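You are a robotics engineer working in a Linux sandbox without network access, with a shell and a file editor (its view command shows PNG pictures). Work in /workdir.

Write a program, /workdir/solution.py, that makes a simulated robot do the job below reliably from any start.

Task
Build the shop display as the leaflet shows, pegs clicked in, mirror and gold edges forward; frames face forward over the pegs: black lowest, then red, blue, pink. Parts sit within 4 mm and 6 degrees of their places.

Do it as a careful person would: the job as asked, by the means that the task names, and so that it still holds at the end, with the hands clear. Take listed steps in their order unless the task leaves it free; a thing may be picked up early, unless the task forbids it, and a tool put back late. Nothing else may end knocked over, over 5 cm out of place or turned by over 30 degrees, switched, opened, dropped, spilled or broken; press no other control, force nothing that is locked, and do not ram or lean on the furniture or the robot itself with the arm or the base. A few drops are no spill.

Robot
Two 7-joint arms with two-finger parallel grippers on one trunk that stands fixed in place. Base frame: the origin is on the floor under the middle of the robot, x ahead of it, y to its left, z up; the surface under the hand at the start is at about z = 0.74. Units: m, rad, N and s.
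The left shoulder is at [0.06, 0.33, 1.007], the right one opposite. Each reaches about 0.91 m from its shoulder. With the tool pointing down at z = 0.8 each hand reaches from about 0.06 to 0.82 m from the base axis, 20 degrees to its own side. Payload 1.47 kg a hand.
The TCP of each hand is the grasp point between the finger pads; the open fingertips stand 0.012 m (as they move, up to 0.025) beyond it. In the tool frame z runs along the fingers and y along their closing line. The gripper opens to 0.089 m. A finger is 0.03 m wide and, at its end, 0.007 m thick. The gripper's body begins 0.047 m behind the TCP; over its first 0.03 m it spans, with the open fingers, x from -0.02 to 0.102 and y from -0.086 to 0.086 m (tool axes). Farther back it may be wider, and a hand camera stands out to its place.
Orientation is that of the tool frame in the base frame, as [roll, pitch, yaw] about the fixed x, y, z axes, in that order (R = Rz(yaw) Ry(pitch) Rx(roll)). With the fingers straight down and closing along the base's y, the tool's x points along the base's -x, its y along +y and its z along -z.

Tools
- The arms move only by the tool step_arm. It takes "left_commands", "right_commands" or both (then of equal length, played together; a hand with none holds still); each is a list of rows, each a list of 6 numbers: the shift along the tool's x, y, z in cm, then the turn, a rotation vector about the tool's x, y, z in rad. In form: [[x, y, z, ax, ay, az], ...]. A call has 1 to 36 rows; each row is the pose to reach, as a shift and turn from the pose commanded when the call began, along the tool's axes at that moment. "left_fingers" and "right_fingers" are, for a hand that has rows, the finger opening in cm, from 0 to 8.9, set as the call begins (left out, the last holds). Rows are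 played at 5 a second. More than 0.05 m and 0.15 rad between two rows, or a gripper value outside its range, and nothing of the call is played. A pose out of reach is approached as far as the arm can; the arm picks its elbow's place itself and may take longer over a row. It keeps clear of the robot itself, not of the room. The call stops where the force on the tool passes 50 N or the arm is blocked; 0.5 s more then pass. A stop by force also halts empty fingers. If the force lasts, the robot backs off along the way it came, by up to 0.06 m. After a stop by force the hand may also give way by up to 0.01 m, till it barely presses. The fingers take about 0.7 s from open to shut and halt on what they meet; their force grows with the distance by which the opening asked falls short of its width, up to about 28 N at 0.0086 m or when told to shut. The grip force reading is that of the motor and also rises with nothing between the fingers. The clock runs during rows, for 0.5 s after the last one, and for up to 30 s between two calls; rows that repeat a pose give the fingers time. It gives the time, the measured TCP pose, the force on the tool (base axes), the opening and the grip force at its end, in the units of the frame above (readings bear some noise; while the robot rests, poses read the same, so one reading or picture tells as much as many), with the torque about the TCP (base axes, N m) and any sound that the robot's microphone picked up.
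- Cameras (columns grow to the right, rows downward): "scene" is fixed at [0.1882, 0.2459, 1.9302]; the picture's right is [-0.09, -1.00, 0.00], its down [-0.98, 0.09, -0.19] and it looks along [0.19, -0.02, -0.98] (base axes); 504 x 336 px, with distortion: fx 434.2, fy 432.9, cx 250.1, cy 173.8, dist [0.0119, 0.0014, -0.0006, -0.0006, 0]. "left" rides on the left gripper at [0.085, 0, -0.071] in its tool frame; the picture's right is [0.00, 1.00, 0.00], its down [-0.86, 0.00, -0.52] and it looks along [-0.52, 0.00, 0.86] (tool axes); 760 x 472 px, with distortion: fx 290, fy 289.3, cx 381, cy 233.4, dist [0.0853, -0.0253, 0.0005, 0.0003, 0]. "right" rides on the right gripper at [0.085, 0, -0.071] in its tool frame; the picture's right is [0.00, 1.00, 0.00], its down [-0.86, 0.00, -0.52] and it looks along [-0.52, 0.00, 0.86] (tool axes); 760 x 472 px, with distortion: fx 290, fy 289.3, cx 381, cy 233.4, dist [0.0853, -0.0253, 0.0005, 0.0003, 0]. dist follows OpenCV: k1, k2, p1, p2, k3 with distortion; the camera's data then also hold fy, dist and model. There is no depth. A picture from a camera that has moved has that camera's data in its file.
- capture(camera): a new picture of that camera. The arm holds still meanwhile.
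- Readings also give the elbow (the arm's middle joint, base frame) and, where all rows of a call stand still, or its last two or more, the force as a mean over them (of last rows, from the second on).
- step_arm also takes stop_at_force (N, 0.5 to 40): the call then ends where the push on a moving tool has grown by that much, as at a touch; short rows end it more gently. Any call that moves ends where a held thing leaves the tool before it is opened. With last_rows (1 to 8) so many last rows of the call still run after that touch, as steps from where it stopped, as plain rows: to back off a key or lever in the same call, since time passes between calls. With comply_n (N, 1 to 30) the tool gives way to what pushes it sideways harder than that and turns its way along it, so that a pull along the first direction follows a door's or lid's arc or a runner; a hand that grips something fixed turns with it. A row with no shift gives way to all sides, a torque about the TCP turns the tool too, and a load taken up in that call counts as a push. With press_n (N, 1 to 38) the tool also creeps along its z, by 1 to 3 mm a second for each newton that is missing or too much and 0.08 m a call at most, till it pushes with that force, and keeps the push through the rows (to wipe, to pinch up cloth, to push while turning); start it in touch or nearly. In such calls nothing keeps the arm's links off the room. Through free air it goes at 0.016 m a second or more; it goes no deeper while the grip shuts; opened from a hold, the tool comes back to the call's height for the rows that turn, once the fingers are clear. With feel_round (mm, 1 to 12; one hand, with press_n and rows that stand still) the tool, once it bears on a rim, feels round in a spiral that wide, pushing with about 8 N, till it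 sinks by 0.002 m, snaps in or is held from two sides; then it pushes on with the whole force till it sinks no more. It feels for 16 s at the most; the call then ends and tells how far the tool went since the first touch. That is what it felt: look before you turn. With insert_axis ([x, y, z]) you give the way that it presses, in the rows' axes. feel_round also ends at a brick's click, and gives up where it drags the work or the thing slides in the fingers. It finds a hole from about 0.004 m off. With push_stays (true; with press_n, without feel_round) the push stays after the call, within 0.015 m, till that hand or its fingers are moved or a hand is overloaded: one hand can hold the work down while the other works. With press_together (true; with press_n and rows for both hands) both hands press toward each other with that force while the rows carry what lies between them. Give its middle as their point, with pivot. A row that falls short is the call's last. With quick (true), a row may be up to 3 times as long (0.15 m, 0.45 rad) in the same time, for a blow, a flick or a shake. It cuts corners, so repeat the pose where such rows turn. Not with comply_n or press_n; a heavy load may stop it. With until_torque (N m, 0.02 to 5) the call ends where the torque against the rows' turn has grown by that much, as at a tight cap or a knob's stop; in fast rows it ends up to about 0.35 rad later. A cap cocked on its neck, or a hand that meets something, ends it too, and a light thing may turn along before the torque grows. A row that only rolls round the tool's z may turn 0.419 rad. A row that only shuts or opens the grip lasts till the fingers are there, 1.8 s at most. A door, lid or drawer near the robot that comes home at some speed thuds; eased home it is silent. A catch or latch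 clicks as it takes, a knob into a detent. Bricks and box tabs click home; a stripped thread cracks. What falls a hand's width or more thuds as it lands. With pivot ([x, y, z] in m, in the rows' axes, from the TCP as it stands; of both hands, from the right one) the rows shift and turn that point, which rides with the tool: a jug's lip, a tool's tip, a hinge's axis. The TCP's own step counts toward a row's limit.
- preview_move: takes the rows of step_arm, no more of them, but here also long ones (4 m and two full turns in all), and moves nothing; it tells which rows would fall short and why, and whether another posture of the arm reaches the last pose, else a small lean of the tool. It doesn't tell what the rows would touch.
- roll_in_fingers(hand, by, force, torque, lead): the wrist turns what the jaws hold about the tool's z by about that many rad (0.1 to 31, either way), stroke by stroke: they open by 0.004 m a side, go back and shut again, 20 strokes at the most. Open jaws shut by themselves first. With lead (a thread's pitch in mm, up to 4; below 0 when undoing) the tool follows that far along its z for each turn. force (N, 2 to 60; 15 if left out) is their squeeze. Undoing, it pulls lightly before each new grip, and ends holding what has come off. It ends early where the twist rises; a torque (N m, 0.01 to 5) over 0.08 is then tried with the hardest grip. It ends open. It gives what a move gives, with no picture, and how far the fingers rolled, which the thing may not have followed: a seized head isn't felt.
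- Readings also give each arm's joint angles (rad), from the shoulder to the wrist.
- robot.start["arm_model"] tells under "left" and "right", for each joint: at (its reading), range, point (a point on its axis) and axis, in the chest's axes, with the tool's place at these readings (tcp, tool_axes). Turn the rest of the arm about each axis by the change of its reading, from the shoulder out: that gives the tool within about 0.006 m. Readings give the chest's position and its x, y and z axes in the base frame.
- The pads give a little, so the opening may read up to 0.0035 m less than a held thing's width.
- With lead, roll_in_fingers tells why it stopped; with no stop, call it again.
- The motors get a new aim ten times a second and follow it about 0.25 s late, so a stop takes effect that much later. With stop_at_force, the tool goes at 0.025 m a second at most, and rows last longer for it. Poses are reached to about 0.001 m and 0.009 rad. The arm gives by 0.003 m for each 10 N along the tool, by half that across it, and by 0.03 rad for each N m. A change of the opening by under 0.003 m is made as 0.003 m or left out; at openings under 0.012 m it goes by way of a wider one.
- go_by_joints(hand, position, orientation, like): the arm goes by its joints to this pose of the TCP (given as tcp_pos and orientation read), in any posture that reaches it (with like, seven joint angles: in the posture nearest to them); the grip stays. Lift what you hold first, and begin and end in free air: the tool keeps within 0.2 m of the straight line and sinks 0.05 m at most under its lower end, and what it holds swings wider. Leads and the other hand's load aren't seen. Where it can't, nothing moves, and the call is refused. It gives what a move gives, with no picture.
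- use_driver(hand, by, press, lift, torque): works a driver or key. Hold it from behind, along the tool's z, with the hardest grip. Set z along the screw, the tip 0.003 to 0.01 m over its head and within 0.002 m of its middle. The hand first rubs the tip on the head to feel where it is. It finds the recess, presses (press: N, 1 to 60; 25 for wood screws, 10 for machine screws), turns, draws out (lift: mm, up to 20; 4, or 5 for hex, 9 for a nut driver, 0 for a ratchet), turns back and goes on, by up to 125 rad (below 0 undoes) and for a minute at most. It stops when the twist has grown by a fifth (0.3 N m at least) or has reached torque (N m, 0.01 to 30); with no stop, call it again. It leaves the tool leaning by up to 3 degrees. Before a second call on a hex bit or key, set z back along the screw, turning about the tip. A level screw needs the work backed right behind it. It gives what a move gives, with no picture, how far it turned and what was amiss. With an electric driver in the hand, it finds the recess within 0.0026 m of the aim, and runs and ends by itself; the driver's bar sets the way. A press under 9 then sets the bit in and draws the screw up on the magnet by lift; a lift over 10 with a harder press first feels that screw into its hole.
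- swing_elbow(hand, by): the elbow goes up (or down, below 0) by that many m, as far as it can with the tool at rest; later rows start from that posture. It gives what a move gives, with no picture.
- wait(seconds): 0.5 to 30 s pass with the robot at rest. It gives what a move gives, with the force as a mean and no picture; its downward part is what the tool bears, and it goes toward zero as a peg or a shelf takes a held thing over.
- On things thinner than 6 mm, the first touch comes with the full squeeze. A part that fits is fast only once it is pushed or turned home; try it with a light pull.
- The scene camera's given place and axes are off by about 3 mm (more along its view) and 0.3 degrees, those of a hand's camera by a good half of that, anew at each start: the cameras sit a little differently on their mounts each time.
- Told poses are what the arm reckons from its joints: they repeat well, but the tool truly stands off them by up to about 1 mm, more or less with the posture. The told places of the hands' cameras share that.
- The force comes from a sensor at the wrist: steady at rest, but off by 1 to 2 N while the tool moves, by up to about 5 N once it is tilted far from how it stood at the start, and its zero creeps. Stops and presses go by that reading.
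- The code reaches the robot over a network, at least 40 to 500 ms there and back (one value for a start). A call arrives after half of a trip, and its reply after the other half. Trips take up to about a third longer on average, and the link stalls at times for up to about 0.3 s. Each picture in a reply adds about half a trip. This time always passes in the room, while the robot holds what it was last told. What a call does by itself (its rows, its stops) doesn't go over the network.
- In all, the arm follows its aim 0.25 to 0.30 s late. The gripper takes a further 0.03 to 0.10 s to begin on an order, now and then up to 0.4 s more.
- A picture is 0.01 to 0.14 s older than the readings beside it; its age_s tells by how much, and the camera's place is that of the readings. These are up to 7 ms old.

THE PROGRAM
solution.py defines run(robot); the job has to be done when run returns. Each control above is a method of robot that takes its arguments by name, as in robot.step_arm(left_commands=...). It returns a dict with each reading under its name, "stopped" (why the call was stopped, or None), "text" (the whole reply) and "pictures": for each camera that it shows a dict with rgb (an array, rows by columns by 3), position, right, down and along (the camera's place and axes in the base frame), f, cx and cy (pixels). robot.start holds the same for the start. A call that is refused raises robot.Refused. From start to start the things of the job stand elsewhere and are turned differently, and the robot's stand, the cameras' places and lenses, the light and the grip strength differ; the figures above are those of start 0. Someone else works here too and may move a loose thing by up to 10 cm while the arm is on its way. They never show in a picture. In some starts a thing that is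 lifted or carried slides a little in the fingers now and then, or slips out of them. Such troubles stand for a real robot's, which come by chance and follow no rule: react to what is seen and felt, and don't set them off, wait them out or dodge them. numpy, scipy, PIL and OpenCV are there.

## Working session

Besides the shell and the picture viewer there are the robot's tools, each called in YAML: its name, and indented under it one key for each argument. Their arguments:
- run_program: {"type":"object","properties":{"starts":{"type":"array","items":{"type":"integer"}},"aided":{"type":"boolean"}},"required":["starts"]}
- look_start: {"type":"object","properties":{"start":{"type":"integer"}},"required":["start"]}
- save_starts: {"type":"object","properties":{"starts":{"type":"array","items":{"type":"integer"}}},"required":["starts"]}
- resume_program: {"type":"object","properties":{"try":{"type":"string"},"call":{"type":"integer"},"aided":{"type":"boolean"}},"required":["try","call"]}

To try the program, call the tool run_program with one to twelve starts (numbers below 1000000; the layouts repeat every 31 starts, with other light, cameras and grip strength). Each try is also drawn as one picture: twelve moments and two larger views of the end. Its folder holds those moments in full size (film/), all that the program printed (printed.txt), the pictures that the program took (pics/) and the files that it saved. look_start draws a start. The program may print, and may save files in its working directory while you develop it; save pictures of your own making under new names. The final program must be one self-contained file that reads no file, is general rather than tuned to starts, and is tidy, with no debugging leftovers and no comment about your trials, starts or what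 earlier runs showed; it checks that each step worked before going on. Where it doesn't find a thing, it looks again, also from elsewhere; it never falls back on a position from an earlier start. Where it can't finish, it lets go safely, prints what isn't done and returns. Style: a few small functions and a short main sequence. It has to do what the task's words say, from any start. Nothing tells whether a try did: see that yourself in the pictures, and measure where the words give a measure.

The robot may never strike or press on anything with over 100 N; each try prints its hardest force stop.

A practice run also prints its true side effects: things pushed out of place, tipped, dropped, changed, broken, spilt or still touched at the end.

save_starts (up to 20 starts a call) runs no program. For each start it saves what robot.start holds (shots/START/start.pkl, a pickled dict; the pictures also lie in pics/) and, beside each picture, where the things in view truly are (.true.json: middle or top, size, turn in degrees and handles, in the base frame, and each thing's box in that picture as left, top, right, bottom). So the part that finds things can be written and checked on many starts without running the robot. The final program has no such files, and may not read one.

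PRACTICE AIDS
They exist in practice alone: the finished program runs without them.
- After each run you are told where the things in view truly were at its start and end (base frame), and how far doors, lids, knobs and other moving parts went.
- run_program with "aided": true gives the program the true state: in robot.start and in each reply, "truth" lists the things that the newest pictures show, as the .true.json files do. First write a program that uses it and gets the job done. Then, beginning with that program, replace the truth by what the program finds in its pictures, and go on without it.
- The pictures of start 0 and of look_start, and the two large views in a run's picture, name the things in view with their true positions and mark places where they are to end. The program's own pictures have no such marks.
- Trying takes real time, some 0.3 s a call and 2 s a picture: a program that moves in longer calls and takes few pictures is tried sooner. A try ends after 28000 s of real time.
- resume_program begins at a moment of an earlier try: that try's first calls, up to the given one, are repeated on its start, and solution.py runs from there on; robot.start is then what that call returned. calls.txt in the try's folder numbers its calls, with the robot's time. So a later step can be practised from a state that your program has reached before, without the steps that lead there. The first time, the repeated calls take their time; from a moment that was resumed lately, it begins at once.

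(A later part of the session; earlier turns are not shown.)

```bash
cd /workdir && python dev/lg.py 034_140 440 475 | cut -c1-200 | head -90; python dev/lg.py 034_127 28 62 | cut -c1-220 | grep -v 'find share' | head -60
```

```text
440    step l n=2 fingers=2.9 -> (656.1 -115.2 832.6) F(1.0 1.0 -0.8) w28.9
441   track black frame@(630 -112 763) 0.69 of 271 moved (-0.4 1.9 0.0) (0 0 0.0) =  (630 -119 740) yaw -0.2 tilt 0.0
441   track pink frame@(683 -218 763) 0.60 of 312 moved (-0.9 1.6 0) (0 0 0.1) =  (673 -216 740) yaw -91.2 tilt 0.0
442   step l n=11 saf=6 -> (656.1 -113.4 781.8) F(1.2 1.3 -0.8) w28.9
443   track black frame@(630 -110 763) 0.50 of 222 moved (1.1 -0.3 0.0) (0 0 -0.1) =  (631 -119 740) yaw -0.3 tilt 0.1
443   close_on left black frame@(631 -110 763) step l n=2 fingers=0 -> (656.0 -113.3 782.0) F(1.0 1.3 -0.8) w19.9 step l n=6  -> (655.6 -113.5 821.3) F(0.9 1.0 -1.1) w19.9
445  insert left seat black frame (0 -86 47) 
445   park right
445   move left (583 160 871) yaw -101.8 tilt 158.0 step l n=21  -> (641.8 7.2 904.1) F(0.3 0 -1.3) M(03 0.02 0.00) w0 STOP9 the held thing left the tool
447    wait r n=0 seconds=1 -> (300.2 -620.1 1119.9) F(0.1 0.1 -0.5) w19.1
448    step l n=2 fingers=3.0 -> (641.7 7.2 904.2) F(0.7 0.5 -1.1) w30.0
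448    TROUBLE the black frame slipped out of the fingers
448 empty_hands
448 seek black frame@(622 30 777)
448  look_at 0.312
448   park right
448   move left (628 54 983) yaw -52.0 tilt 165.7 step l n=7  -> (628.2 53.3 983.4) F(0.5 0.4 -1.3) w30 
450  look_at 0.312
450   park right
450   move left (515 69 949) yaw -139.2 tilt 152.4 step l n=18  -> (515.3 69.5 949.6) F(1.1 1.4 -1.1) w30 
452  search_round black frame@(622 30 777) 0.16
452   fit share 0.11 of 578 moved (-2.9 -0.9 -0.6) (0 0 -1.9)
452   find share 0.12 of 541
452   0.20 of 471 moved (-18.6 1.1 15.7) (16.5 58.9 39.8)
452   0.11 of 563 moved (0 -1.4 -4.1) (4.1 5.1 -0.7)
452   find share 0.19 of 293
452   find share 0.17 of 357
452   find share 0.21 of 300
452   find share 0.53 of 170
452   find share 0.57 of 181
452   find share 0.21 of 474
452   find share 0.33 of 292
452   find share 0.44 of 262 =  0.57 (774 36 997) yaw -89.6 tilt 88.6
452  look_at 0.224
452   park right
452   move left (686 58 1118) yaw -110.1 tilt 150.7 step l n=10  -> (686.0 58.5 1118.2) F(1.1 1.4 -1.1) w30 
454  look_at 0.224
454   park right
454   move left (693 108 1106) yaw 24.6 tilt 138.7 step l n=26  -> (692.9 108.2 1106.1) F(1.1 1.8 -1.3) w30 
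456  measure black frame@(622 30 777) (774 36 997) yaw -89.6 tilt 88.6
456   0.02 of 696 moved (3.4 1.4 9.1) (-1.8 -1.0 4.6)
456   0.02 of 699 moved (0 3.4 0) (0 0 -1.6) =  0.02 (778 42 1009) yaw -86.5 tilt 90.0
456  search_round black frame@(622 30 777) 0.16
456   fit share 0.12 of 1132 moved (-6.5 -0.4 -1.2) (0 0 1.8)
456   find share 0.15 of 1187
456   0.18 of 1099 moved (-11.9 7.2 -15.9) (-14.6 -21.9 37.5)
456   0.16 of 1204 moved (-40.8 8.2 4.9) (-0.9 5.0 39.7)
456   find share 0.16 of 1033
456   find share 0.12 of 794
456   find share 0.16 of 876
456   find share 0.10 of 1062
456   find share 0.13 of 912
456   find share 0.10 of 912
456   find share 0.12 of 1093
456   find share 0.10 of 1082 =  0.18 (614 27 738) yaw -0.5 tilt 9.6
456  overview
456   park left
456    move left (300 620 1120) yaw 45.1 tilt 180.0 step l n=20  -> (300.3 619.8 1120.1) F(0.6 0.1 -1.1) w30 
457    straighten left
458     go_b l n=0  -> (300.3 619.7 1119.6) F(0.4 -0.1 -0.4) w30.0
458   move right (420 -326 1100) yaw 0 tilt 157.1 0.089 step r n=17  -> (420.2 -326.2 1098.5) F(0.1 0.2 -0.5) w19.1  step r n=2 fingers=8.9 -> (420.3 -326.4 1098.5) F(0.1 0.2 -0.3) w88.9
461   park left
461   move right (660 -202 1100) yaw 0 tilt 142.8 0.089 step r n=11  -> (660.4 -201.6 1098.4) F(0.2 0.2 -0.2) w88.9 
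463   park left
463   move right (660 26 1100) yaw 0 tilt 142.8 0.089 step r n=10  -> (660.8 25.9 1097.9) F(0.3 0.1 -0.2) w88.9 
465   park left
465   move right (420 -97 1100) yaw 0 tilt 157.1 0.089 step r n=11  -> (420 -96.8 1100.0) F(0.1 0.3 -0.5) w88.9 
467   park right
467    move right (300 -620 1120) yaw -70.9 tilt 180.0 step r n=17  -> (298.7 -619.2 1122.2) F(-0.1 0.4 -0.7) w88.9 
468   move left (420 468 1100) yaw 0 tilt 157.1 0.089 step l n=11  -> (419.8 467.5 1100.2) F(0.9 1.1 -0.7) w30  step l n=2 fingers=8.9 -> (419.7 467.6 1100.1) F(0.8 1.1 -0.7) w88.9
471   park right
471   move left (660 459 1100) yaw 0 tilt 142.8 0.089 step l n=10  -> (660.3 458.9 1100.1) F(1.3 1.4 -0.5) w88.9 
473   park right
473   move left (660 132 1100) yaw 0 tilt 142.8 0.089 step l n=12  -> (659.9 131.5 1100.3) F(1.3 1.6 -0.4) w88.9 
475   park right
475   move left (420 162 1100) yaw 0 tilt 157.1 0.089
28     step r n=6 saf=3 -> (730.4 -207.8 774.9) F(0.4 -0.1 0.4) w12.9
29     step r n=5 saf=3 -> (729.1 -208.7 765.5) F(0.2 -0.1 1.3) w12.9
29     let_go right step r n=2 fingers=2.0 -> (729.1 -208.8 765.3) F(0 -0.2 2.4) w19.5 step r n=5  -> (728.5 -207.9 814.8) F(0.5 0.1 -0.1) w19.5
32     track peg@(729 -208 746) 0.71 of 141 moved (-3.2 -2.0 -0.1) (0.3 0.3 2.1) =  (719 -202 746) yaw 41.9 tilt 90.4 = 1
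32   set_aside peg@(892 121 746)
32    take_hold peg@(892 121 746) left grasp at(0 0 11) z(0.00 -0.71 -0.71) x(0.00 0.71 -0.71) w13
32     park right
32      move right (300 -620 1120) yaw 91.3 tilt 180.0 step r n=22  -> (300 -620 1119.0) F(0.5 0.2 0.3) w19.5 
33     move left (885 120 819) yaw 12.5 tilt 135.0 0.029 step l n=28 fingers=2.9 -> (884.4 120 818.7) F(0.2 -0.5 -0.1) w28.9 
35     track peg@(892 121 746) 0.75 of 109 moved (-0.4 -0.3 0) (-114.9 -138.6 0.1) =  (892 132 746) yaw -1.8 tilt 90.0
35     TROUBLE the peg is not where it was
35   empty_hands
35  choose_site = (588 124 740) yaw -89.9 tilt 0 cpu 16.0
35  make_room
35   set_aside peg@(892 121 746)
35    take_hold peg@(892 121 746) left grasp at(0 0 11) z(0.71 -0.71 0.00) x(0.71 0.71 0.00) w21
35     park right
35     move left (885 121 819) yaw -1.7 tilt 135.0 0.037 step l n=7  -> (884.5 121.2 818.6) F(0.1 -0.4 0.0) w28.9  step l n=2 fingers=3.7 -> (884.5 121.0 818.7) F(0.2 -0.3 -0.1) w36.7
38     track peg@(892 121 746) 0.77 of 99 moved (0.3 -0.1 0) (0 0 0.1) =  (893 132 746) yaw -1.7 tilt 89.9
39     step l n=11 saf=6 -> (885.4 120.9 769.2) F(0.3 0 0.3) w36.7
39     close_on left peg@(892 121 746) step l n=2 fingers=0 -> (885.7 121.0 769.6) F(0.1 -0.2 0.7) w21.1 step l n=6  -> (885.6 120.6 809.4) F(0.2 -0.2 -0.3) w21.1
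41    put_down left (541 -353 746) yaw -56.9 tilt 90.0
41     park right
41     move left (528 -353 805) yaw -56.9 tilt 135.0 step l n=19  -> (834.3 -14.4 857.8) F(0.2 0.4 0.5) M(0.00 0.08 04) w0 STOP6 the held thing left the tool
43      wait r n=0 seconds=1 -> (300.3 -619.8 1119.2) F(0.6 -0.2 0.1) w19.5
44      step l n=2 fingers=3.0 -> (833.5 -14.5 857.4) F(0.3 -0.6 0.2) w30.0
44      TROUBLE the peg slipped out of the fingers
44   empty_hands
44  seek peg@(840 -16 746)
44   look_at 0.312
44    park right
44    move left (764 68 950) yaw -8.1 tilt 141.5 step l n=7  -> (763.4 68.2 950.5) F(0.3 -0.3 0.1) w30 
46   look_at 0.312
46    park right
46    move left (711 -7 944) yaw -90.8 tilt 142.4 step l n=17  -> (710.8 -8.2 943.5) F(0.2 -0.3 -0.1) w30 
48   search_round peg@(840 -16 746) 0.16
48    fit share 0.62 of 431 moved (9.7 -0.6 2.4) (0 0 -4.2)
48    0.66 of 402 moved (10.5 -0.7 1.6) (3.5 18.7 -11.8)
48    0.70 of 399 moved (10.7 -0.4 1.6) (-11.9 -0.7 -14.2)
48   look_at 0.164
48    park right
48    move left (742 -29 918) yaw -113.0 tilt 150.3 step l n=9  -> (741.1 -29.7 917.5) F(0.4 -0.2 0.0) w30 
50   look_at 0.164
50    park right
50    move left (806 35 844) yaw 56.4 tilt 142.8 step l n=31  -> (806.0 34.9 844.4) F(0.4 -0.4 -0.1) w30 
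52   measure peg@(840 -16 746) (847 -28 748) yaw 165.8 tilt 89.4
52    0.71 of 338 moved (0.2 -0.2 -0.5) (-4.0 0.4 -5.3)
52    0.69 of 324 moved (0.3 -0.1 0.3) (0 0 1.3) =  0.69 (847 -28 747) yaw 161.8 tilt 90.0
52  choose_site = (588 124 740) yaw -89.9 tilt 0 cpu 15.9
52  make_room
52   unblock peg@(850 -18 747)
52    set_aside mirror@(695 -20 800) = 0 = 0
52 bring seat side panel (78 9 8)
52  best_plan side panel@(675 289 819) = plan 0.5 left grasp at(0 20 78) z(0.00 0.37 -0.93) x(0.00 0.93 0.37) w5
52  take_hold side panel@(675 289 819) left grasp at(0 20 78) z(0.00 0.37 -0.93) x(0.00 0.93 0.37) w5
52   park right
52   move left (690 288 878) yaw -3.5 tilt 158.0 0.017 step l n=20 fingers=1.7 -> (689.4 287.7 878.1) F(0.4 -0.4 0.1) w16.8 
54   track side panel@(675 289 819) 0.73 of 87 moved (0.2 0.1 -0.2) (0 0 0.0) =  (675 289 744) yaw -93.5 tilt 0.0
54   track side panel@(677 337 819) 0.73 of 84 moved (0.1 0 0.0) (0 0 0.0) =  (678 336 744) yaw -93.5 tilt 0.0
55   step l n=11 saf=6 -> (689.9 287.1 827.4) F(0.2 -0.3 0.0) w16.8
```

View /workdir/runs/034_start140/film.png

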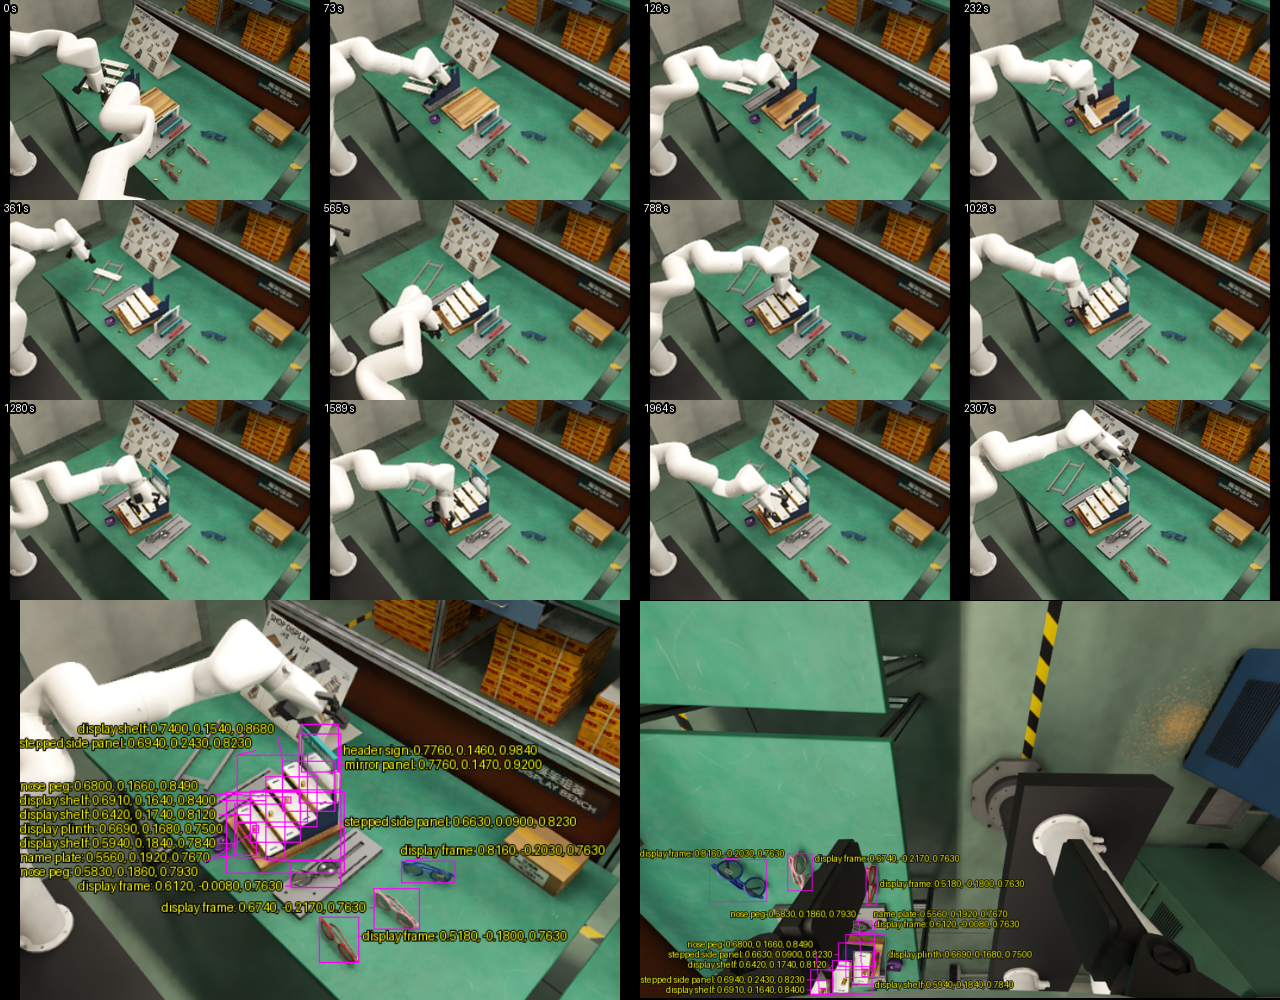

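View /workdir/runs/034_start127/film.png

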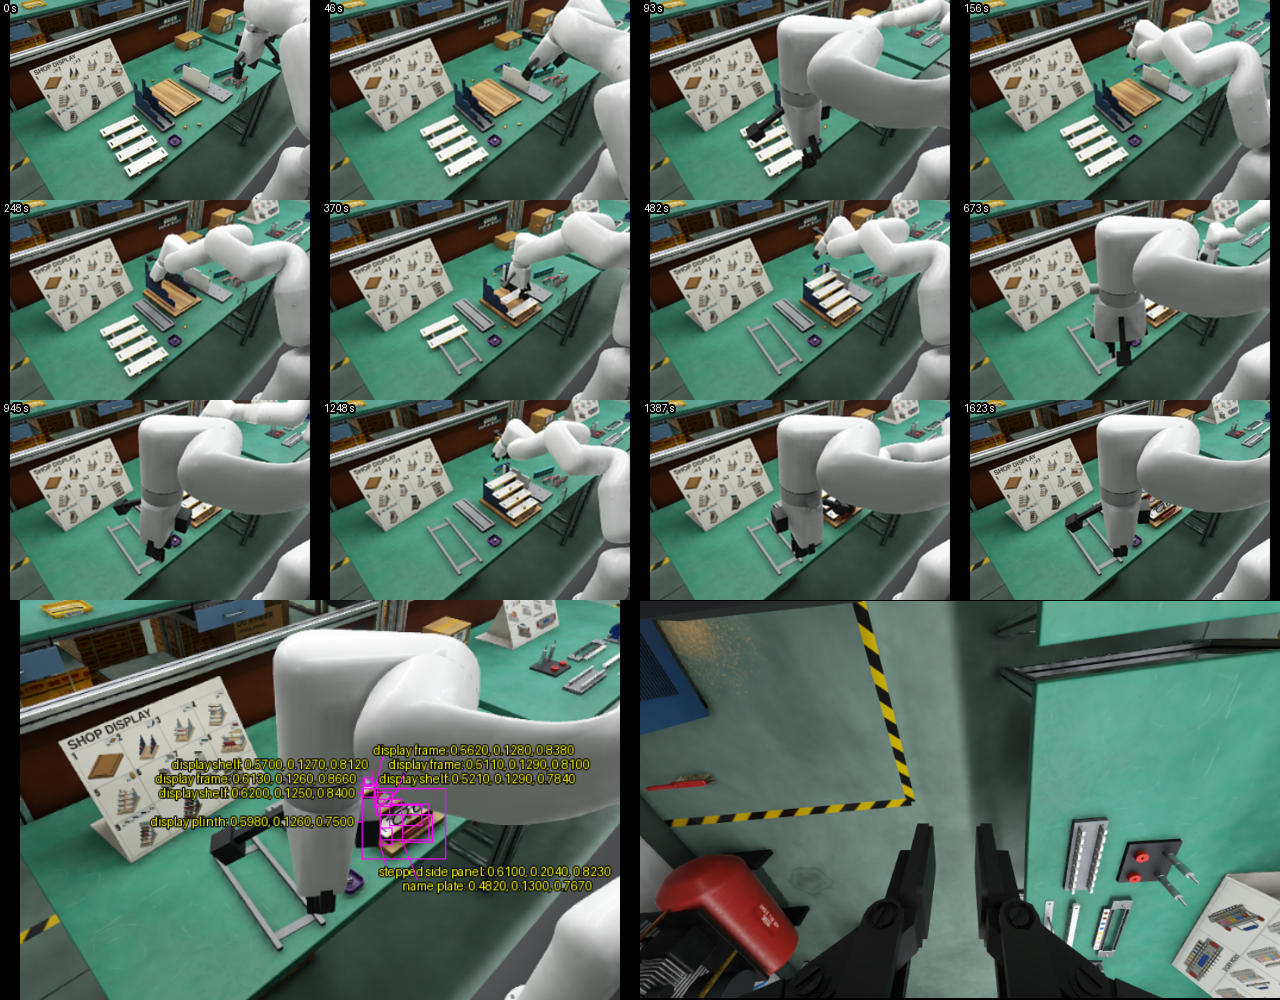

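```bash
cd /workdir && cat src/f_plans.py; sed -n 1,210p src/d_parts.py | head -150
```

```text
# ---------------------------------------------------------------- choosing hands and grasps

HOVER = 0.05
HANDOVER_COST, ASIDE_COST = 7, 5


@dataclass
class Hold:
    arm: Arm
    grasp: np.void


@dataclass
class Plan:
    """How a thing is picked, and either where it is put aside or how it gets to its seat."""
    cost: float = math.inf
    first: Hold = None
    spot: np.ndarray = None
    twin: np.ndarray = None
    second: Hold = None
    meeting: np.ndarray = None


def way_out(tools):
    """The steepest way up along the pads."""
    return unit(Z - tools[..., 2:3, 1] * tools[..., :3, 1] - 0.02 * tools[..., :3, 2])


def hold_costs(arms, places, grasps, taking, obstacles):
    """By arm, place and grasp: the cost of taking or leaving a part there; infinite where the hand can't."""
    tools = (places[:, None] @ grasps['entry' if taking else 'tool']).reshape(-1, 4, 4)
    hands = moved(grasps['taking' if taking else 'leaving'], places[:, None]).reshape(-1, *GRASP['taking'].shape)
    lowest = hands['pose'][..., 2, 3] - (np.abs(hands['pose'][..., 2, :3]) * hands['half']).sum(-1)
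    live, gaps, ways = np.flatnonzero(lowest.min(1) > TABLE + 0.5 * MM), np.full(len(tools), 6 * MM), way_out(tools)
    for rise in (0, 0.008, 0.018, 0.032, HOVER):
        if len(live):
            gaps[live] = np.minimum(gaps[live], clearance(moved(hands[live], pose(rise * ways[live])), obstacles, 6 * MM))
            live = live[gaps[live] > 0.5 * MM]
    costs = np.full((len(arms), len(tools)), math.inf)
    for row, arm in zip(costs, arms if len(live) else ()):
        joints, reached = arm.chain.solve(tools[live])
        above, reached_above = arm.chain.solve(pose(HOVER * ways[live]) @ tools[live])
        reached &= reached_above & (np.abs(above - joints).max(1) < 0.8) & (np.abs(above[:, 6]) < arm.chain.high[6] - 0.07)
        reached &= clearance(arm.chain.links(joints), joined([TOP, BASES, obstacles]), MM) > 0
        row[live[reached]] = (np.maximum(strain(joints), strain(above)) + 3 * (1 - gaps[live] / (6 * MM)) ** 2)[reached]
    return costs.reshape(len(arms), len(places), len(grasps)) + grasps['cost']


def cheapest(costs, count):
    """The indices of the lowest finite costs."""
    order = np.argsort(costs, axis=None)[:count]
    return list(zip(*np.unravel_index(order[np.isfinite(costs.ravel()[order])], costs.shape)))


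class Seating:
    """For each arm and grasp: what it costs to get the held part into its seat, if need be by the other hand."""

    def __init__(self, bench, seat, site, obstacles):
        self.grasps, twins = seat.kind.grasps, seat.kind.twins
        costs = hold_costs(bench.arms, site @ seat.at @ twins, self.grasps, False, obstacles) + seat.shunned[:, None]
        self.twins, self.direct = twins[costs.argmin(1)], costs.min(1)
        self.costs, self.takers = self.direct.copy(), np.full(self.direct.shape, -1)
        square = np.abs(self.grasps['entry'] - self.grasps['tool']).max((1, 2)) < 1e-6
        for hand, taker in cheapest(np.where(square, self.direct, math.inf), 24):
            gaps = clearance(self.grasps['leaving'], self.grasps['taking'][taker], 6 * MM)
            apart = self.grasps['tool'][:, :3, 2] @ self.grasps['tool'][taker, :3, 2] < 0.4
            costs = HANDOVER_COST + self.direct[hand, taker] + self.grasps['cost'] + 3 * (1 - gaps / (6 * MM)) ** 2
            better = apart & (gaps > 0.9 * MM) & (costs < self.costs[1 - hand])
            self.costs[1 - hand, better], self.takers[1 - hand, better] = costs[better], taker


def meeting_place(bench, thing, first, second):
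    """A low pose of the part, over a clear piece of the bench, in which both hands can hold it; or None."""
    count, holds = 400, (first, second)
    backs = [-hold.grasp['tool'][:3, 2] for hold in holds]
    across = unit(backs[0] - backs[1]) * first.arm.sign
    up = unit(np.cross(np.cross(across, backs[0] + backs[1] + 0.01 * first.grasp['tool'][:3, 0]), across))
    upright = inverse(pose_of(np.cross(across, up), across, up, thing.kind.shape.centre))
    places = pose(RANDOM.uniform((0.33, -0.25, 0.79), (0.62, 0.25, 1.08), (count, 3)), RANDOM.normal(size=(count, 3)) * 0.35) @ upright
    obstacles, centres = joined([TOP, bench.boxes(thing), BASES]), place(places, thing.kind.shape.centre)
    below = moved(box('grey', 50, 50, (0, 100)), pose(centres * (1, 1, 0) + TABLE * Z))
    costs = 12 * centres[:, 2] - 30 * clearance(below, obstacles[1:], 0.06) + 30 * np.maximum(0, 0.15 - within(bench.outline, centres))
    costs[clearance(moved(thing.kind.shape.boxes, places), obstacles) < 0.025] = math.inf
    links = []
    for hold in holds:
        tools = places @ hold.grasp['tool']
        for back in (HOVER, 0):
            joints, reached = hold.arm.chain.solve(tools @ pose(-back * Z))
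            bodies = np.hstack([moved(hold.grasp['taking'], pose(-back * tools[:, :3, 2]) @ places), hold.arm.chain.links(joints)])
            costs += np.where(reached & (clearance(bodies, obstacles) > 0.025), strain(joints, 1) / 2, math.inf)
        links.append(hold.arm.chain.links(joints, 0))
    return next((places[k] for k, in cheapest(costs, 30) if clearance(links[0][[k]], links[1][k])[0] > 0.02), None)


def plan_seating(bench, thing, picks, seating):
    for hand, grasp in cheapest(picks + seating.costs, 4):
        first, taker = Hold(bench.arms[hand], seating.grasps[grasp]), seating.takers[hand, grasp]
        plan = Plan((picks + seating.costs)[hand, grasp], first, twin=seating.twins[hand, grasp])
        if taker >= 0:
            plan.second, plan.twin = Hold(bench.arms[1 - hand], seating.grasps[taker]), seating.twins[1 - hand, taker]
            plan.meeting = meeting_place(bench, thing, first, plan.second)
        if taker < 0 or plan.meeting is not None:
            return plan
    return Plan()


def free_spots(bench, thing, resting, obstacles, count):
    """Poses like the resting one on clear pieces of the bench, away from its edge."""
    hull, tries = thing.kind.hull, 25 * count
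    at = RANDOM.uniform(np.r_[bench.outline.min(0), 0], (0.78, bench.outline[:, 1].max(), 0), (tries, 3))
    spots = pose(at, np.outer(RANDOM.uniform(0, 2 * math.pi, tries), Z)) @ pose(-resting[:3, 3] * (1, 1, 0)) @ resting
    spots = spots[within(bench.outline, place(spots, corners(hull)[0])).min(1) > 0.035]
    return spots[clearance(moved(hull, spots), obstacles) > 0.025][:count]


def plan_resting(bench, thing, picks, seating, later, resting):
    now, grasps = bench.boxes(thing), thing.kind.grasps
    firsts = np.unique([grasp for row in picks for grasp, in cheapest(row, 8)])
    spots = free_spots(bench, thing, resting, joined([now, later]), 160)
    if not len(firsts) or not len(spots):
        return Plan()
    puts = hold_costs(bench.arms, spots, grasps[firsts], False, now) + picks[:, None, firsts]
    keep = [k for k, in cheapest(puts.min((0, 2)) + 3 * RANDOM.random(len(spots)), 70)]
    from_above = grasps['entry'][:, :3, 2] @ resting[2, :3] < -0.2
    seconds = np.unique([grasp for row in seating.costs for grasp, in cheapest(np.where(from_above, row, math.inf), 14)])
    if not keep or not len(seconds):
        return Plan()
    onward = (hold_costs(bench.arms, spots[keep], grasps[seconds], True, later) + seating.costs[:, None, seconds]).min((0, 2))
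    edge = 20 * np.maximum(0, 0.12 - within(bench.outline, spots[keep, :3, 3]))
    costs = ASIDE_COST + puts[:, keep] + (onward + edge + length((spots[keep] - thing.pose)[:, :2, 3]))[:, None]
    for hand, spot, grasp in cheapest(costs, 1):
        return Plan(costs[hand, spot, grasp], Hold(bench.arms[hand], grasps[firsts[grasp]]), spots[keep[spot]])
    return Plan()


def plan_aside(bench, thing, picks, seating, later):
    """Puts a thing where it can be taken to its seat from, with the later obstacles round it."""
    rests = thing.kind.resting[list({0, thing.kind.nearest_rest(thing.pose)})]
    return min((plan_resting(bench, thing, picks, seating, later, resting) for resting in rests), key=lambda plan: plan.cost)


def pick_costs(bench, thing, obstacles):
    return hold_costs(bench.arms, thing.pose[None], thing.kind.grasps, True, obstacles)[:, 0] + thing.shunned


def best_plan(bench, thing, seating):
    obstacles = bench.boxes(thing)
    picks = pick_costs(bench, thing, obstacles)
    plan = plan_seating(bench, thing, picks, seating)
    if plan.cost > picks.min() + ASIDE_COST + seating.costs.min() + 2:
        plan = min(plan, plan_aside(bench, thing, picks, seating, obstacles), key=lambda each: each.cost)
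    return plan


def fingertips_at(points):
    """Poses of the shut hand, turned at random, with the lowest corner of its fingertips at each of these points."""
    tools = random_turns(len(points), 0.9)
    tips = corners(moved(fingers(0), tools)).reshape(len(points), -1, 3)
    return pose(points - tips[np.arange(len(points)), tips[..., 2].argmin(1)]) @ tools


def clear_shifts(bench, thing):
    """Shifts of a part along its own or the plinth's axes that take it to where it can be picked, best first."""
    around, ways = bench.boxes(thing), np.r_[thing.pose[:3, :3].T, bench.plinth.pose[:3, :2].T] * (1, 1, 0)
    shifts = (np.linspace(-0.25, 0.25, 26)[:, None, None] * unit(ways[length(ways) > 0.75])).reshape(-1, 3)
    sweeps = moved(thing.kind.shape.boxes, pose(np.linspace(0, shifts, 10).swapaxes(0, 1)) @ raised(thing.pose, 2 * MM))
    overlaps = -clearance(sweeps.reshape(len(shifts), -1), around, 0) / MM
    free = (overlaps < 5) & (within(bench.outline, thing.centre() + shifts) > 0.06)
    costs = overlaps + 10 * length(shifts) + (15 if thing.on_rails() else -15) * np.abs(shifts @ thing.pose[:3, 0]) + RANDOM.random(len(shifts))
    lying = thing.pose if thing.on_rails() else levelled(thing.kind.shape, thing.pose, thing.kind.resting[thing.kind.nearest_rest(thing.pose)])
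    if free.any():
        costs[free] += hold_costs(bench.arms, pose(shifts[free]) @ lying, thing.kind.grasps, True, around).min((0, 2))
    return [shifts[end] for end, in cheapest(np.where(free, costs, math.inf), 10)]


def plan_drag(bench, thing):
    """A hand, a pose of its shut fingertips and a shift, to draw a shelf along its rails or to push a part from behind; or None."""
    points, count = place(thing.pose, thing.kind.shape.corners), 3000
    for shift in clear_shifts(bench, thing):
        if thing.on_rails():
            tools = fingertips_at(np.tile(np.r_[thing.centre()[:2], points[:, 2].max()], (count // 4, 1)))
        else:
            rear = points[points @ unit(shift) < (points @ unit(shift)).min() + 0.012]
            tools = fingertips_at(RANDOM.dirichlet(np.ones(len(rear)), count) @ rear + RANDOM.normal(size=(count, 3)) * 0.007 - 0.012 * unit(shift))
            tools = tools[clearance(moved(gripper(0), tools), thing.boxes()) > 2 * MM]
            tools = tools[clearance(moved(fingers(0), pose(0.02 * unit(shift)) @ tools), thing.boxes()) < -2 * MM]
        touches = np.zeros(len(tools), GRASP)
        touches['entry'], touches['taking'] = tools, moved(swept_hand(0, 0), tools)
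        for hand, touch in cheapest(hold_costs(bench.arms, pose(np.linspace(0, shift, 6)), touches, True, bench.boxes(thing)).max(1), 1):
            return bench.arms[hand], tools[touch], shift
    return None


def display_before(bench, seat, site):
    """The boxes of all that will stand in the display when this seat's turn comes."""
    return joined(moved(each.kind.shape.boxes, site @ each.at) for each in bench.seats[:bench.seats.index(seat)])


def reach_costs(bench, sites):
    """For each pose of the plinth: how much harder than need be the seats above the side panels are to reach."""
    costs, fixtures = np.zeros(len(sites)), bench.boxes(bench.plinth, *bench.parts())
    for seat in bench.seats[:2:-1]:
        grasps, live = seat.kind.grasps, np.isfinite(costs)
        grasps = grasps[clearance(moved(grasps['leaving'], seat.at), display_before(bench, seat, np.eye(4)), MM) > 0.5 * MM]
        grasps = grasps[np.argsort(grasps['cost'])[:60]]
        if live.any():
            costs[live] += hold_costs(bench.arms, sites[live] @ seat.at, grasps, False, fixtures).min((0, 2)) - grasps['cost'][0]
    return costs


def swept_plinth(bench, site):
    """The room that the plinth needs on its way to a site."""
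    return moved(bench.plinth.kind.hull, straight(bench.plinth.pose, site, 0.025)).ravel()


def dish_spots(bench):
    """Where the dish is, and then the clear spots to which it could be slid with its ball, which rolls, still in its place."""
    steps = [(0.029 * math.cos(way), 0.029 * math.sin(way), 0, 0, 0, turn) for way in np.arange(0, 6.2, 0.2) for turn in (0, 0.25, -0.25)]
    spots = nudged(bench.dish.origin, np.zeros(3), np.array(steps))
    clear = clearance(moved(DISH.boxes, spots), bench.boxes(bench.dish)) > 6 * MM
    return np.r_[[bench.dish.pose], spots[clear & (within(bench.outline, place(spots, DISH.corners)).min(1) > 0.01)]]


def choose_site(bench, tries=5):
    """Where to build: None for where the plinth stands, or a nearer place if some seats are hard to reach from there."""
    here, count = settled(bench, bench.plinth, bench.plinth.pose), 2000
    stay = reach_costs(bench, here[None])[0]
    if stay < 5:
        return None
    steps = RANDOM.uniform((-0.22, -0.08, 0, 0, 0, -0.35), (0, 0.08, 0, 0, 0, 0.35), (count, 6)) * RANDOM.random((count, 1)) ** 0.5
    if bench.site is not None:
        steps[0] = np.r_[(bench.site - here)[:3, 3], turn_of(bench.site @ inverse(here))]
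    ways = nudged(here, np.zeros(3), steps[:, None] * np.linspace(0.2, 1, 5)[:, None])
    sweeps, hull = moved(bench.plinth.kind.hull, ways)[..., 0], corners(bench.plinth.kind.hull)[0]
    free = clearance(sweeps, bench.boxes(bench.plinth, bench.dish, *bench.parts())) > 6 * MM
    free &= within(bench.outline, place(ways[:, -1], hull)).min(1) > 0.02
    order = np.argsort((steps[:, 0] + 0.08 * RANDOM.random(count)) - (np.arange(count) == 0))
    for spots, gain in (([bench.dish.pose], 3), (dish_spots(bench), 12)):
        room = np.max([clearance(sweeps, moved(DISH.boxes, spot)) for spot in spots], 0)
        picked = order[(free & (room > 6 * MM))[order]][:400:5]
        if len(picked):
            crowd = sum(clearance(sweeps[picked], thing.boxes()) < 0.012 for thing in bench.loose() if not thing.lost)
            costs = reach_costs(bench, ways[picked, -1]) + 20 * length(steps[picked, :3]) + 12 * np.abs(steps[picked, 5]) + 2 * crowd
            if costs.min() + gain < stay:
                return ways[picked[costs.argmin()], -1]
    return choose_site(bench, tries - 1) if math.isinf(stay) and tries else None


# ---------------------------------------------------------------- how each part is held and where it goes

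GRASP = np.dtype([('tool', float, (4, 4)), ('entry', float, (4, 4)), ('at', float, 3), ('width', float), ('opening', float),
                  ('cost', float), ('taking', BOX, 15), ('leaving', BOX, 15), ('made_up', bool)])
RELEASE = 7 * MM


def swept_hand(width, opening):
    """The room that the gripper needs to go from one opening to the other."""
    hand = joined([gripper(opening), gripper(width)[:2]])
    hand['half'][6:-2] += 2 * MM
    return hand


def pinches(at, across, down, width, depth, cost=0, tilts=(0, 22, -22, 45, -45, 62, -62), lean=(0, 0, 0), spare=12, aside=0):
    """Grasps about a point of a part (mm, degrees): the pads close across it and reach so deep beyond it.

    Each tilt turns the tool about its closing line. With a lean, the fingers come round the part askew, and
    the part turns to them as they close. They open so much wider than the part, and stand so far aside along it.
    """
    at, width, depth, opening = np.multiply(at, MM), width * MM, depth * MM, min(width + spare, 88) * MM
    grasps = []
    for tilt, side in itertools.product(np.radians(tilts), (1, -1)):
        sin, cos, back = abs(math.sin(tilt)) + 1e-9, math.cos(tilt), np.cross(across, down) * (1 if tilt >= 0 else -1)
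        along, edge = cos * down - sin * back, cos * back + sin * down
        corner = at + depth * down + back * (min(depth * cos / sin, 0.03 * cos) - min(depth * sin / cos, 0.03 * sin)) / 2
        corner += aside * MM * np.cross(across, down)
        tool = pose_of(np.cross(side * across, along), side * across, along, corner - 0.015 * edge - tip_of(width) * along)
        entry = turn_about(at, np.radians(lean)) @ tool
        grasps.append((tool, entry, at, width, opening, cost + tilt ** 2 + length(np.radians(lean)) * 5,
                       moved(swept_hand(width, opening), entry), moved(swept_hand(width, width + RELEASE), tool), False))
    return np.array(grasps, GRASP)


def panel_grasps():
    faces = [pinches(at, X, -Z, 5, depth, cost) for at, depth, cost in (
        ((0, 20, 78), 22, 0), ((0, 20, 80), 12, 0.5), ((0, 64, 100), 20, 1), ((0, -14, 54), 14, 1.5))]
    edges = [pinches(at, across, way * X, width, 1.3, cost, (0, 25, -25, 45, -45)) for way in (1, -1)
             for at, across, width, cost in (((0, -36, 33.5), Z, 67, 1), ((0, 100, 140), Y, 22, 4), ((0, -86, 19.5), Z, 39, 5))]
    return faces + edges


def shelf_grasps():
    deep = [pinches((x, 0, 2.5), Y, way * Z, 48, 9, abs(x) / 50, spare=14) for way in (1, -1) for x in (0, 28, -28, 68, -68)]
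    flat = [pinches((x, 0, 2.5), Y, way * Z, 48, 1.3, 2 + abs(x) / 50, (0, 25, -25, 45, -45)) for way in (1, -1) for x in (0, 45, -45)]
    leaning = [pinches((0, 0, 2.5), Y, way * Z, 48, 6, 0.5, (0, 22, -22), (lean, 0, 0), 16) for way in (1, -1) for lean in (10, -10)]
    faces = [pinches((x, -14 * way, 2.5), Z, way * Y, 5, 10, 3, (0, 45, -45)) for way in (1, -1) for x in (0, 55, -55)]
    return deep + flat + leaning + faces


def peg_grasps():
    sides = (X, Y, unit(X + Y), unit(X - Y))
    upright = [pinches((0, 0, 15), across, -Z, 13, depth, cost, (0,)) for across in sides for depth, cost in ((7.5, 0), (5.5, 1))]
    by_stem = [pinches((0, 0, -6.4), X, -Y, 13, 5.2, 0, (0,)), *(pinches((0, 0, 5), across, Z, 13, 3.6, 1, (0,)) for across in sides)]
    lying = [pinches((0, 0, 11), across, -Y, width, 5.2, cost, (0, 25, -25, 45, -45, 60, -60), (0, lean, 0), 16)
             for across, width, cost in ((X, 13, 0), (Z, 21, 1)) for lean in (0, 22, -22)]
    askew = [(X, 13, lean, 16 + abs(lean) / 8) for lean in range(-60, 61, 12)] + [(Z, 21, lean, 14) for lean in (0, 11, -11, 22, -22)]
    in_a_gap = [pinches((0, 0, 11), across, -Y, width, 5.2, 2 + abs(aside) / 10, (0, 14, -14, 26, -26), (0, lean, 0), spare, aside)
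                for across, width, lean, spare in askew for aside in (0, 4, -4, 8, -8)]
    return upright + by_stem + lying + in_a_gap


def mirror_grasps():
    faces = [pinches((x, 0, 88), Y, -Z, 4, 14, abs(x) / 60) for x in (0, 40, -40)]
    ends = [pinches((72 * way, 0, 70), Y, -way * X, 4, 12, 2, (0, 22, -22, 40, -40)) for way in (1, -1)]
    rim = [(x, z, down) for x in (0, 40, -40, 72, -72) for z, down in ((93, -Z), (7, Z))]
    rim += [(83 * way, z, -way * X) for way in (1, -1) for z in (18, 50, 82)]
    shallow = [pinches((x, 0, z), Y, down, 4, 9, 4) for x, z, down in rim]
    tab = [pinches((0, -way, 117), X, way * Y, 60, depth, 6 - depth, (0,)) for way in (1, -1) for depth in (4, 2.1, 1.4, 0.7)]
    far = [pinches((0, -2 * way, 108.4), X, way * Y, 60, 3, 7, (25, -25, 40, -40)) for way in (1, -1)]
    return faces + ends + shallow + tab + far


def sign_grasps(long, thick, high):
    faces = [pinches((x * long, 0, high - below), Y, -Z, thick, depth, abs(x) + cost)
             for x in (0, 0.3, -0.3) for below, depth, cost in ((10, high - 24, 0), (4, 3, 1.5))]
    leaning = [pinches((x * long, 0, high - 12), Y, -Z, thick, 8, abs(x), (0, 30, -30), (lean, 0, 0), 14 + 0.35 * abs(lean))
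               for x in (0, 0.3, -0.3) for lean in (25, -25, 45, -45) if thick > 10]
    edges = [pinches((x * long, 0, high / 2), Z, way * Y, high, thick / 2 - 1.2, 1 + abs(x), (0, 25, -25, 45, -45))
             for x in (0, 0.3, -0.3) for way in (1, -1)]
    return faces + leaning + edges + [pinches((0.3 * way * long, 0, 8), Y, Z, thick, 6, 2, (0, 45, -45)) for way in (1, -1)]


def unyielding(grasps):
    """The same leaning grasps for a part that stays askew between the pads."""
    grasps['tool'], grasps['leaving'] = grasps['entry'], grasps['taking']
    return grasps


def frame_grasps():
    top = [pinches((x, y, 30), Y, -Z, width, depth, cost, spare=10)
           for x, y, width, depth, cost in ((32, 5.5, 19, 16, 0.3), (0, 7, 24, 8, 1), (-36, 9.5, 28, 14, 1))]
    end = [pinches((x, 4, 24), Y, -Z, width, 10, cost, tilts, spare=11)
           for x, width, cost, tilts in ((54, 15.5, -1, (-35, -50, -65)), (64, 13.5, -0.5, (-62, -68, -75)))]
    leaning = [pinches((x, y, 28), Y, -Z, width, 8, 1, (0, 30, -30), (lean, 0, 0), 12 + 0.35 * abs(lean))
               for x, y, width in ((36, 5, 18), (-36, 9.5, 28)) for lean in (25, -25, 45, -45)]
    leaning += [pinches((x, -2.5, 23.3), Z, Y, 45.7, 4, 2, (0, 25, -25, 45, -45), (20, 0, 0)) for x in (34.4, -34.4)]
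    flat = [pinches((x, y, 23.3), Z, way * Y, 45.7, depth, 2, (0, 25, -25, 45, -45))
            for x in (34.4, -34.4) for way, y, depth in ((-1, -3, 0.6), (1, -2.5, 5))]
    foot = [pinches((x, -2, 5), Y, Z, 5, 6, 2, (0, 25, -25), (lean, 0, 0), 16) for x in (28, -28) for lean in (0, -25)]
    return top + end + [unyielding(grasps) for grasps in leaning] + flat + foot


def varied(grasps, shape):
    """These grasps shifted, tilted and leant at random, as far as the open fingers still come round the part."""
    count, tip = len(grasps), 0.018 * Z
    slides, leans = (RANDOM.normal(size=(count, 6)) * RANDOM.random((count, 1)) * spread
                     for spread in ((0.1 * shape.size, 0, MM, 0, 0.3, 0), (0, 2 * MM, 0, 0.15, 0, 0.15)))
    slide, lean = (pose(tip + steps[:, :3], steps[:, 3:]) @ pose(-tip) for steps in (slides, leans))
    for name, boxes, motion in (('entry', 'taking', slide @ lean), ('tool', 'leaving', slide)):
        grasps[boxes]['pose'] = (grasps[name] @ motion @ inverse(grasps[name]))[:, None] @ grasps[boxes]['pose']
        grasps[name] = grasps[name] @ motion
    grasps['cost'], grasps['made_up'] = grasps['cost'] + 10 * length(leans[:, 3:]), True
    pads = np.array([box('black', 10, width / 2 / MM, tip_of(width) / MM - np.array([15, 2.5])) for width in grasps['width']])
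    pads['pose'] = grasps['tool'][:, None] @ pads['pose']
    return grasps[(clearance(pads, shape.boxes) < 0) & (clearance(grasps['taking'][:, :-2], shape.boxes) > 1.5 * MM)]


@dataclass(eq=False)
class Kind:
    """A sort of thing: its shape, how it can lie, how it is held, and how it goes into its seat."""
    name: str
    shape: Shape
    lies: tuple = ((0, 0, 0),)  # The turns (degrees) in which it rests on the bench; it is put aside in the first.
    twins: tuple = ((0, 0, 0),)  # The turns that leave it as it is.
    grasps: list = ()
    depth: float = 0  # How far it sinks into or over what takes it (mm).
    sidestep: float = 0  # How far in front of its seat it comes down (mm).
    drop: float = 0  # How far above its seat it is let go, for want of room for the fingers (mm).
    blank: tuple = ()  # Spans along x and z of a patch of its face that has print only when it is upside down (mm).
    push: float = 12  # The force to feel it home with; none for what is only set down.
    wobble: float = 0.008  # How much it may stand askew between the pads.

    def __post_init__(self):
        turns = pose(turn=np.radians(self.lies))
        self.resting = pose(np.outer(TABLE - place(turns, self.shape.corners)[..., 2].min(1), Z)) @ turns
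        self.twins = np.array([turn_about(self.shape.centre, turn) for turn in np.radians(self.twins)])
        self.face = np.eye(3)[np.ptp(self.shape.corners, axis=0).argmin()]
        self.hull = box('grey', *np.c_[self.shape.corners.min(0), self.shape.corners.max(0)] / MM)
        grasps = np.concatenate([np.zeros(0, GRASP), *self.grasps])
        self.grasps = grasps[clearance(grasps['taking'][:, :-2], self.shape.boxes) > 2 * MM] if len(grasps) else grasps

    def nearest_rest(self, where):
        return np.argmax(self.resting[:, 2, :3] @ where[2, :3])


FLAT, TWO_SIDED = ((90, 0, 0), (-90, 0, 0)), ((0, 0, 0), (0, 0, 180))
FRAME_LIES = [(turn, 0, 0) for turn in (0, 90, -75, -110, -147)]
```

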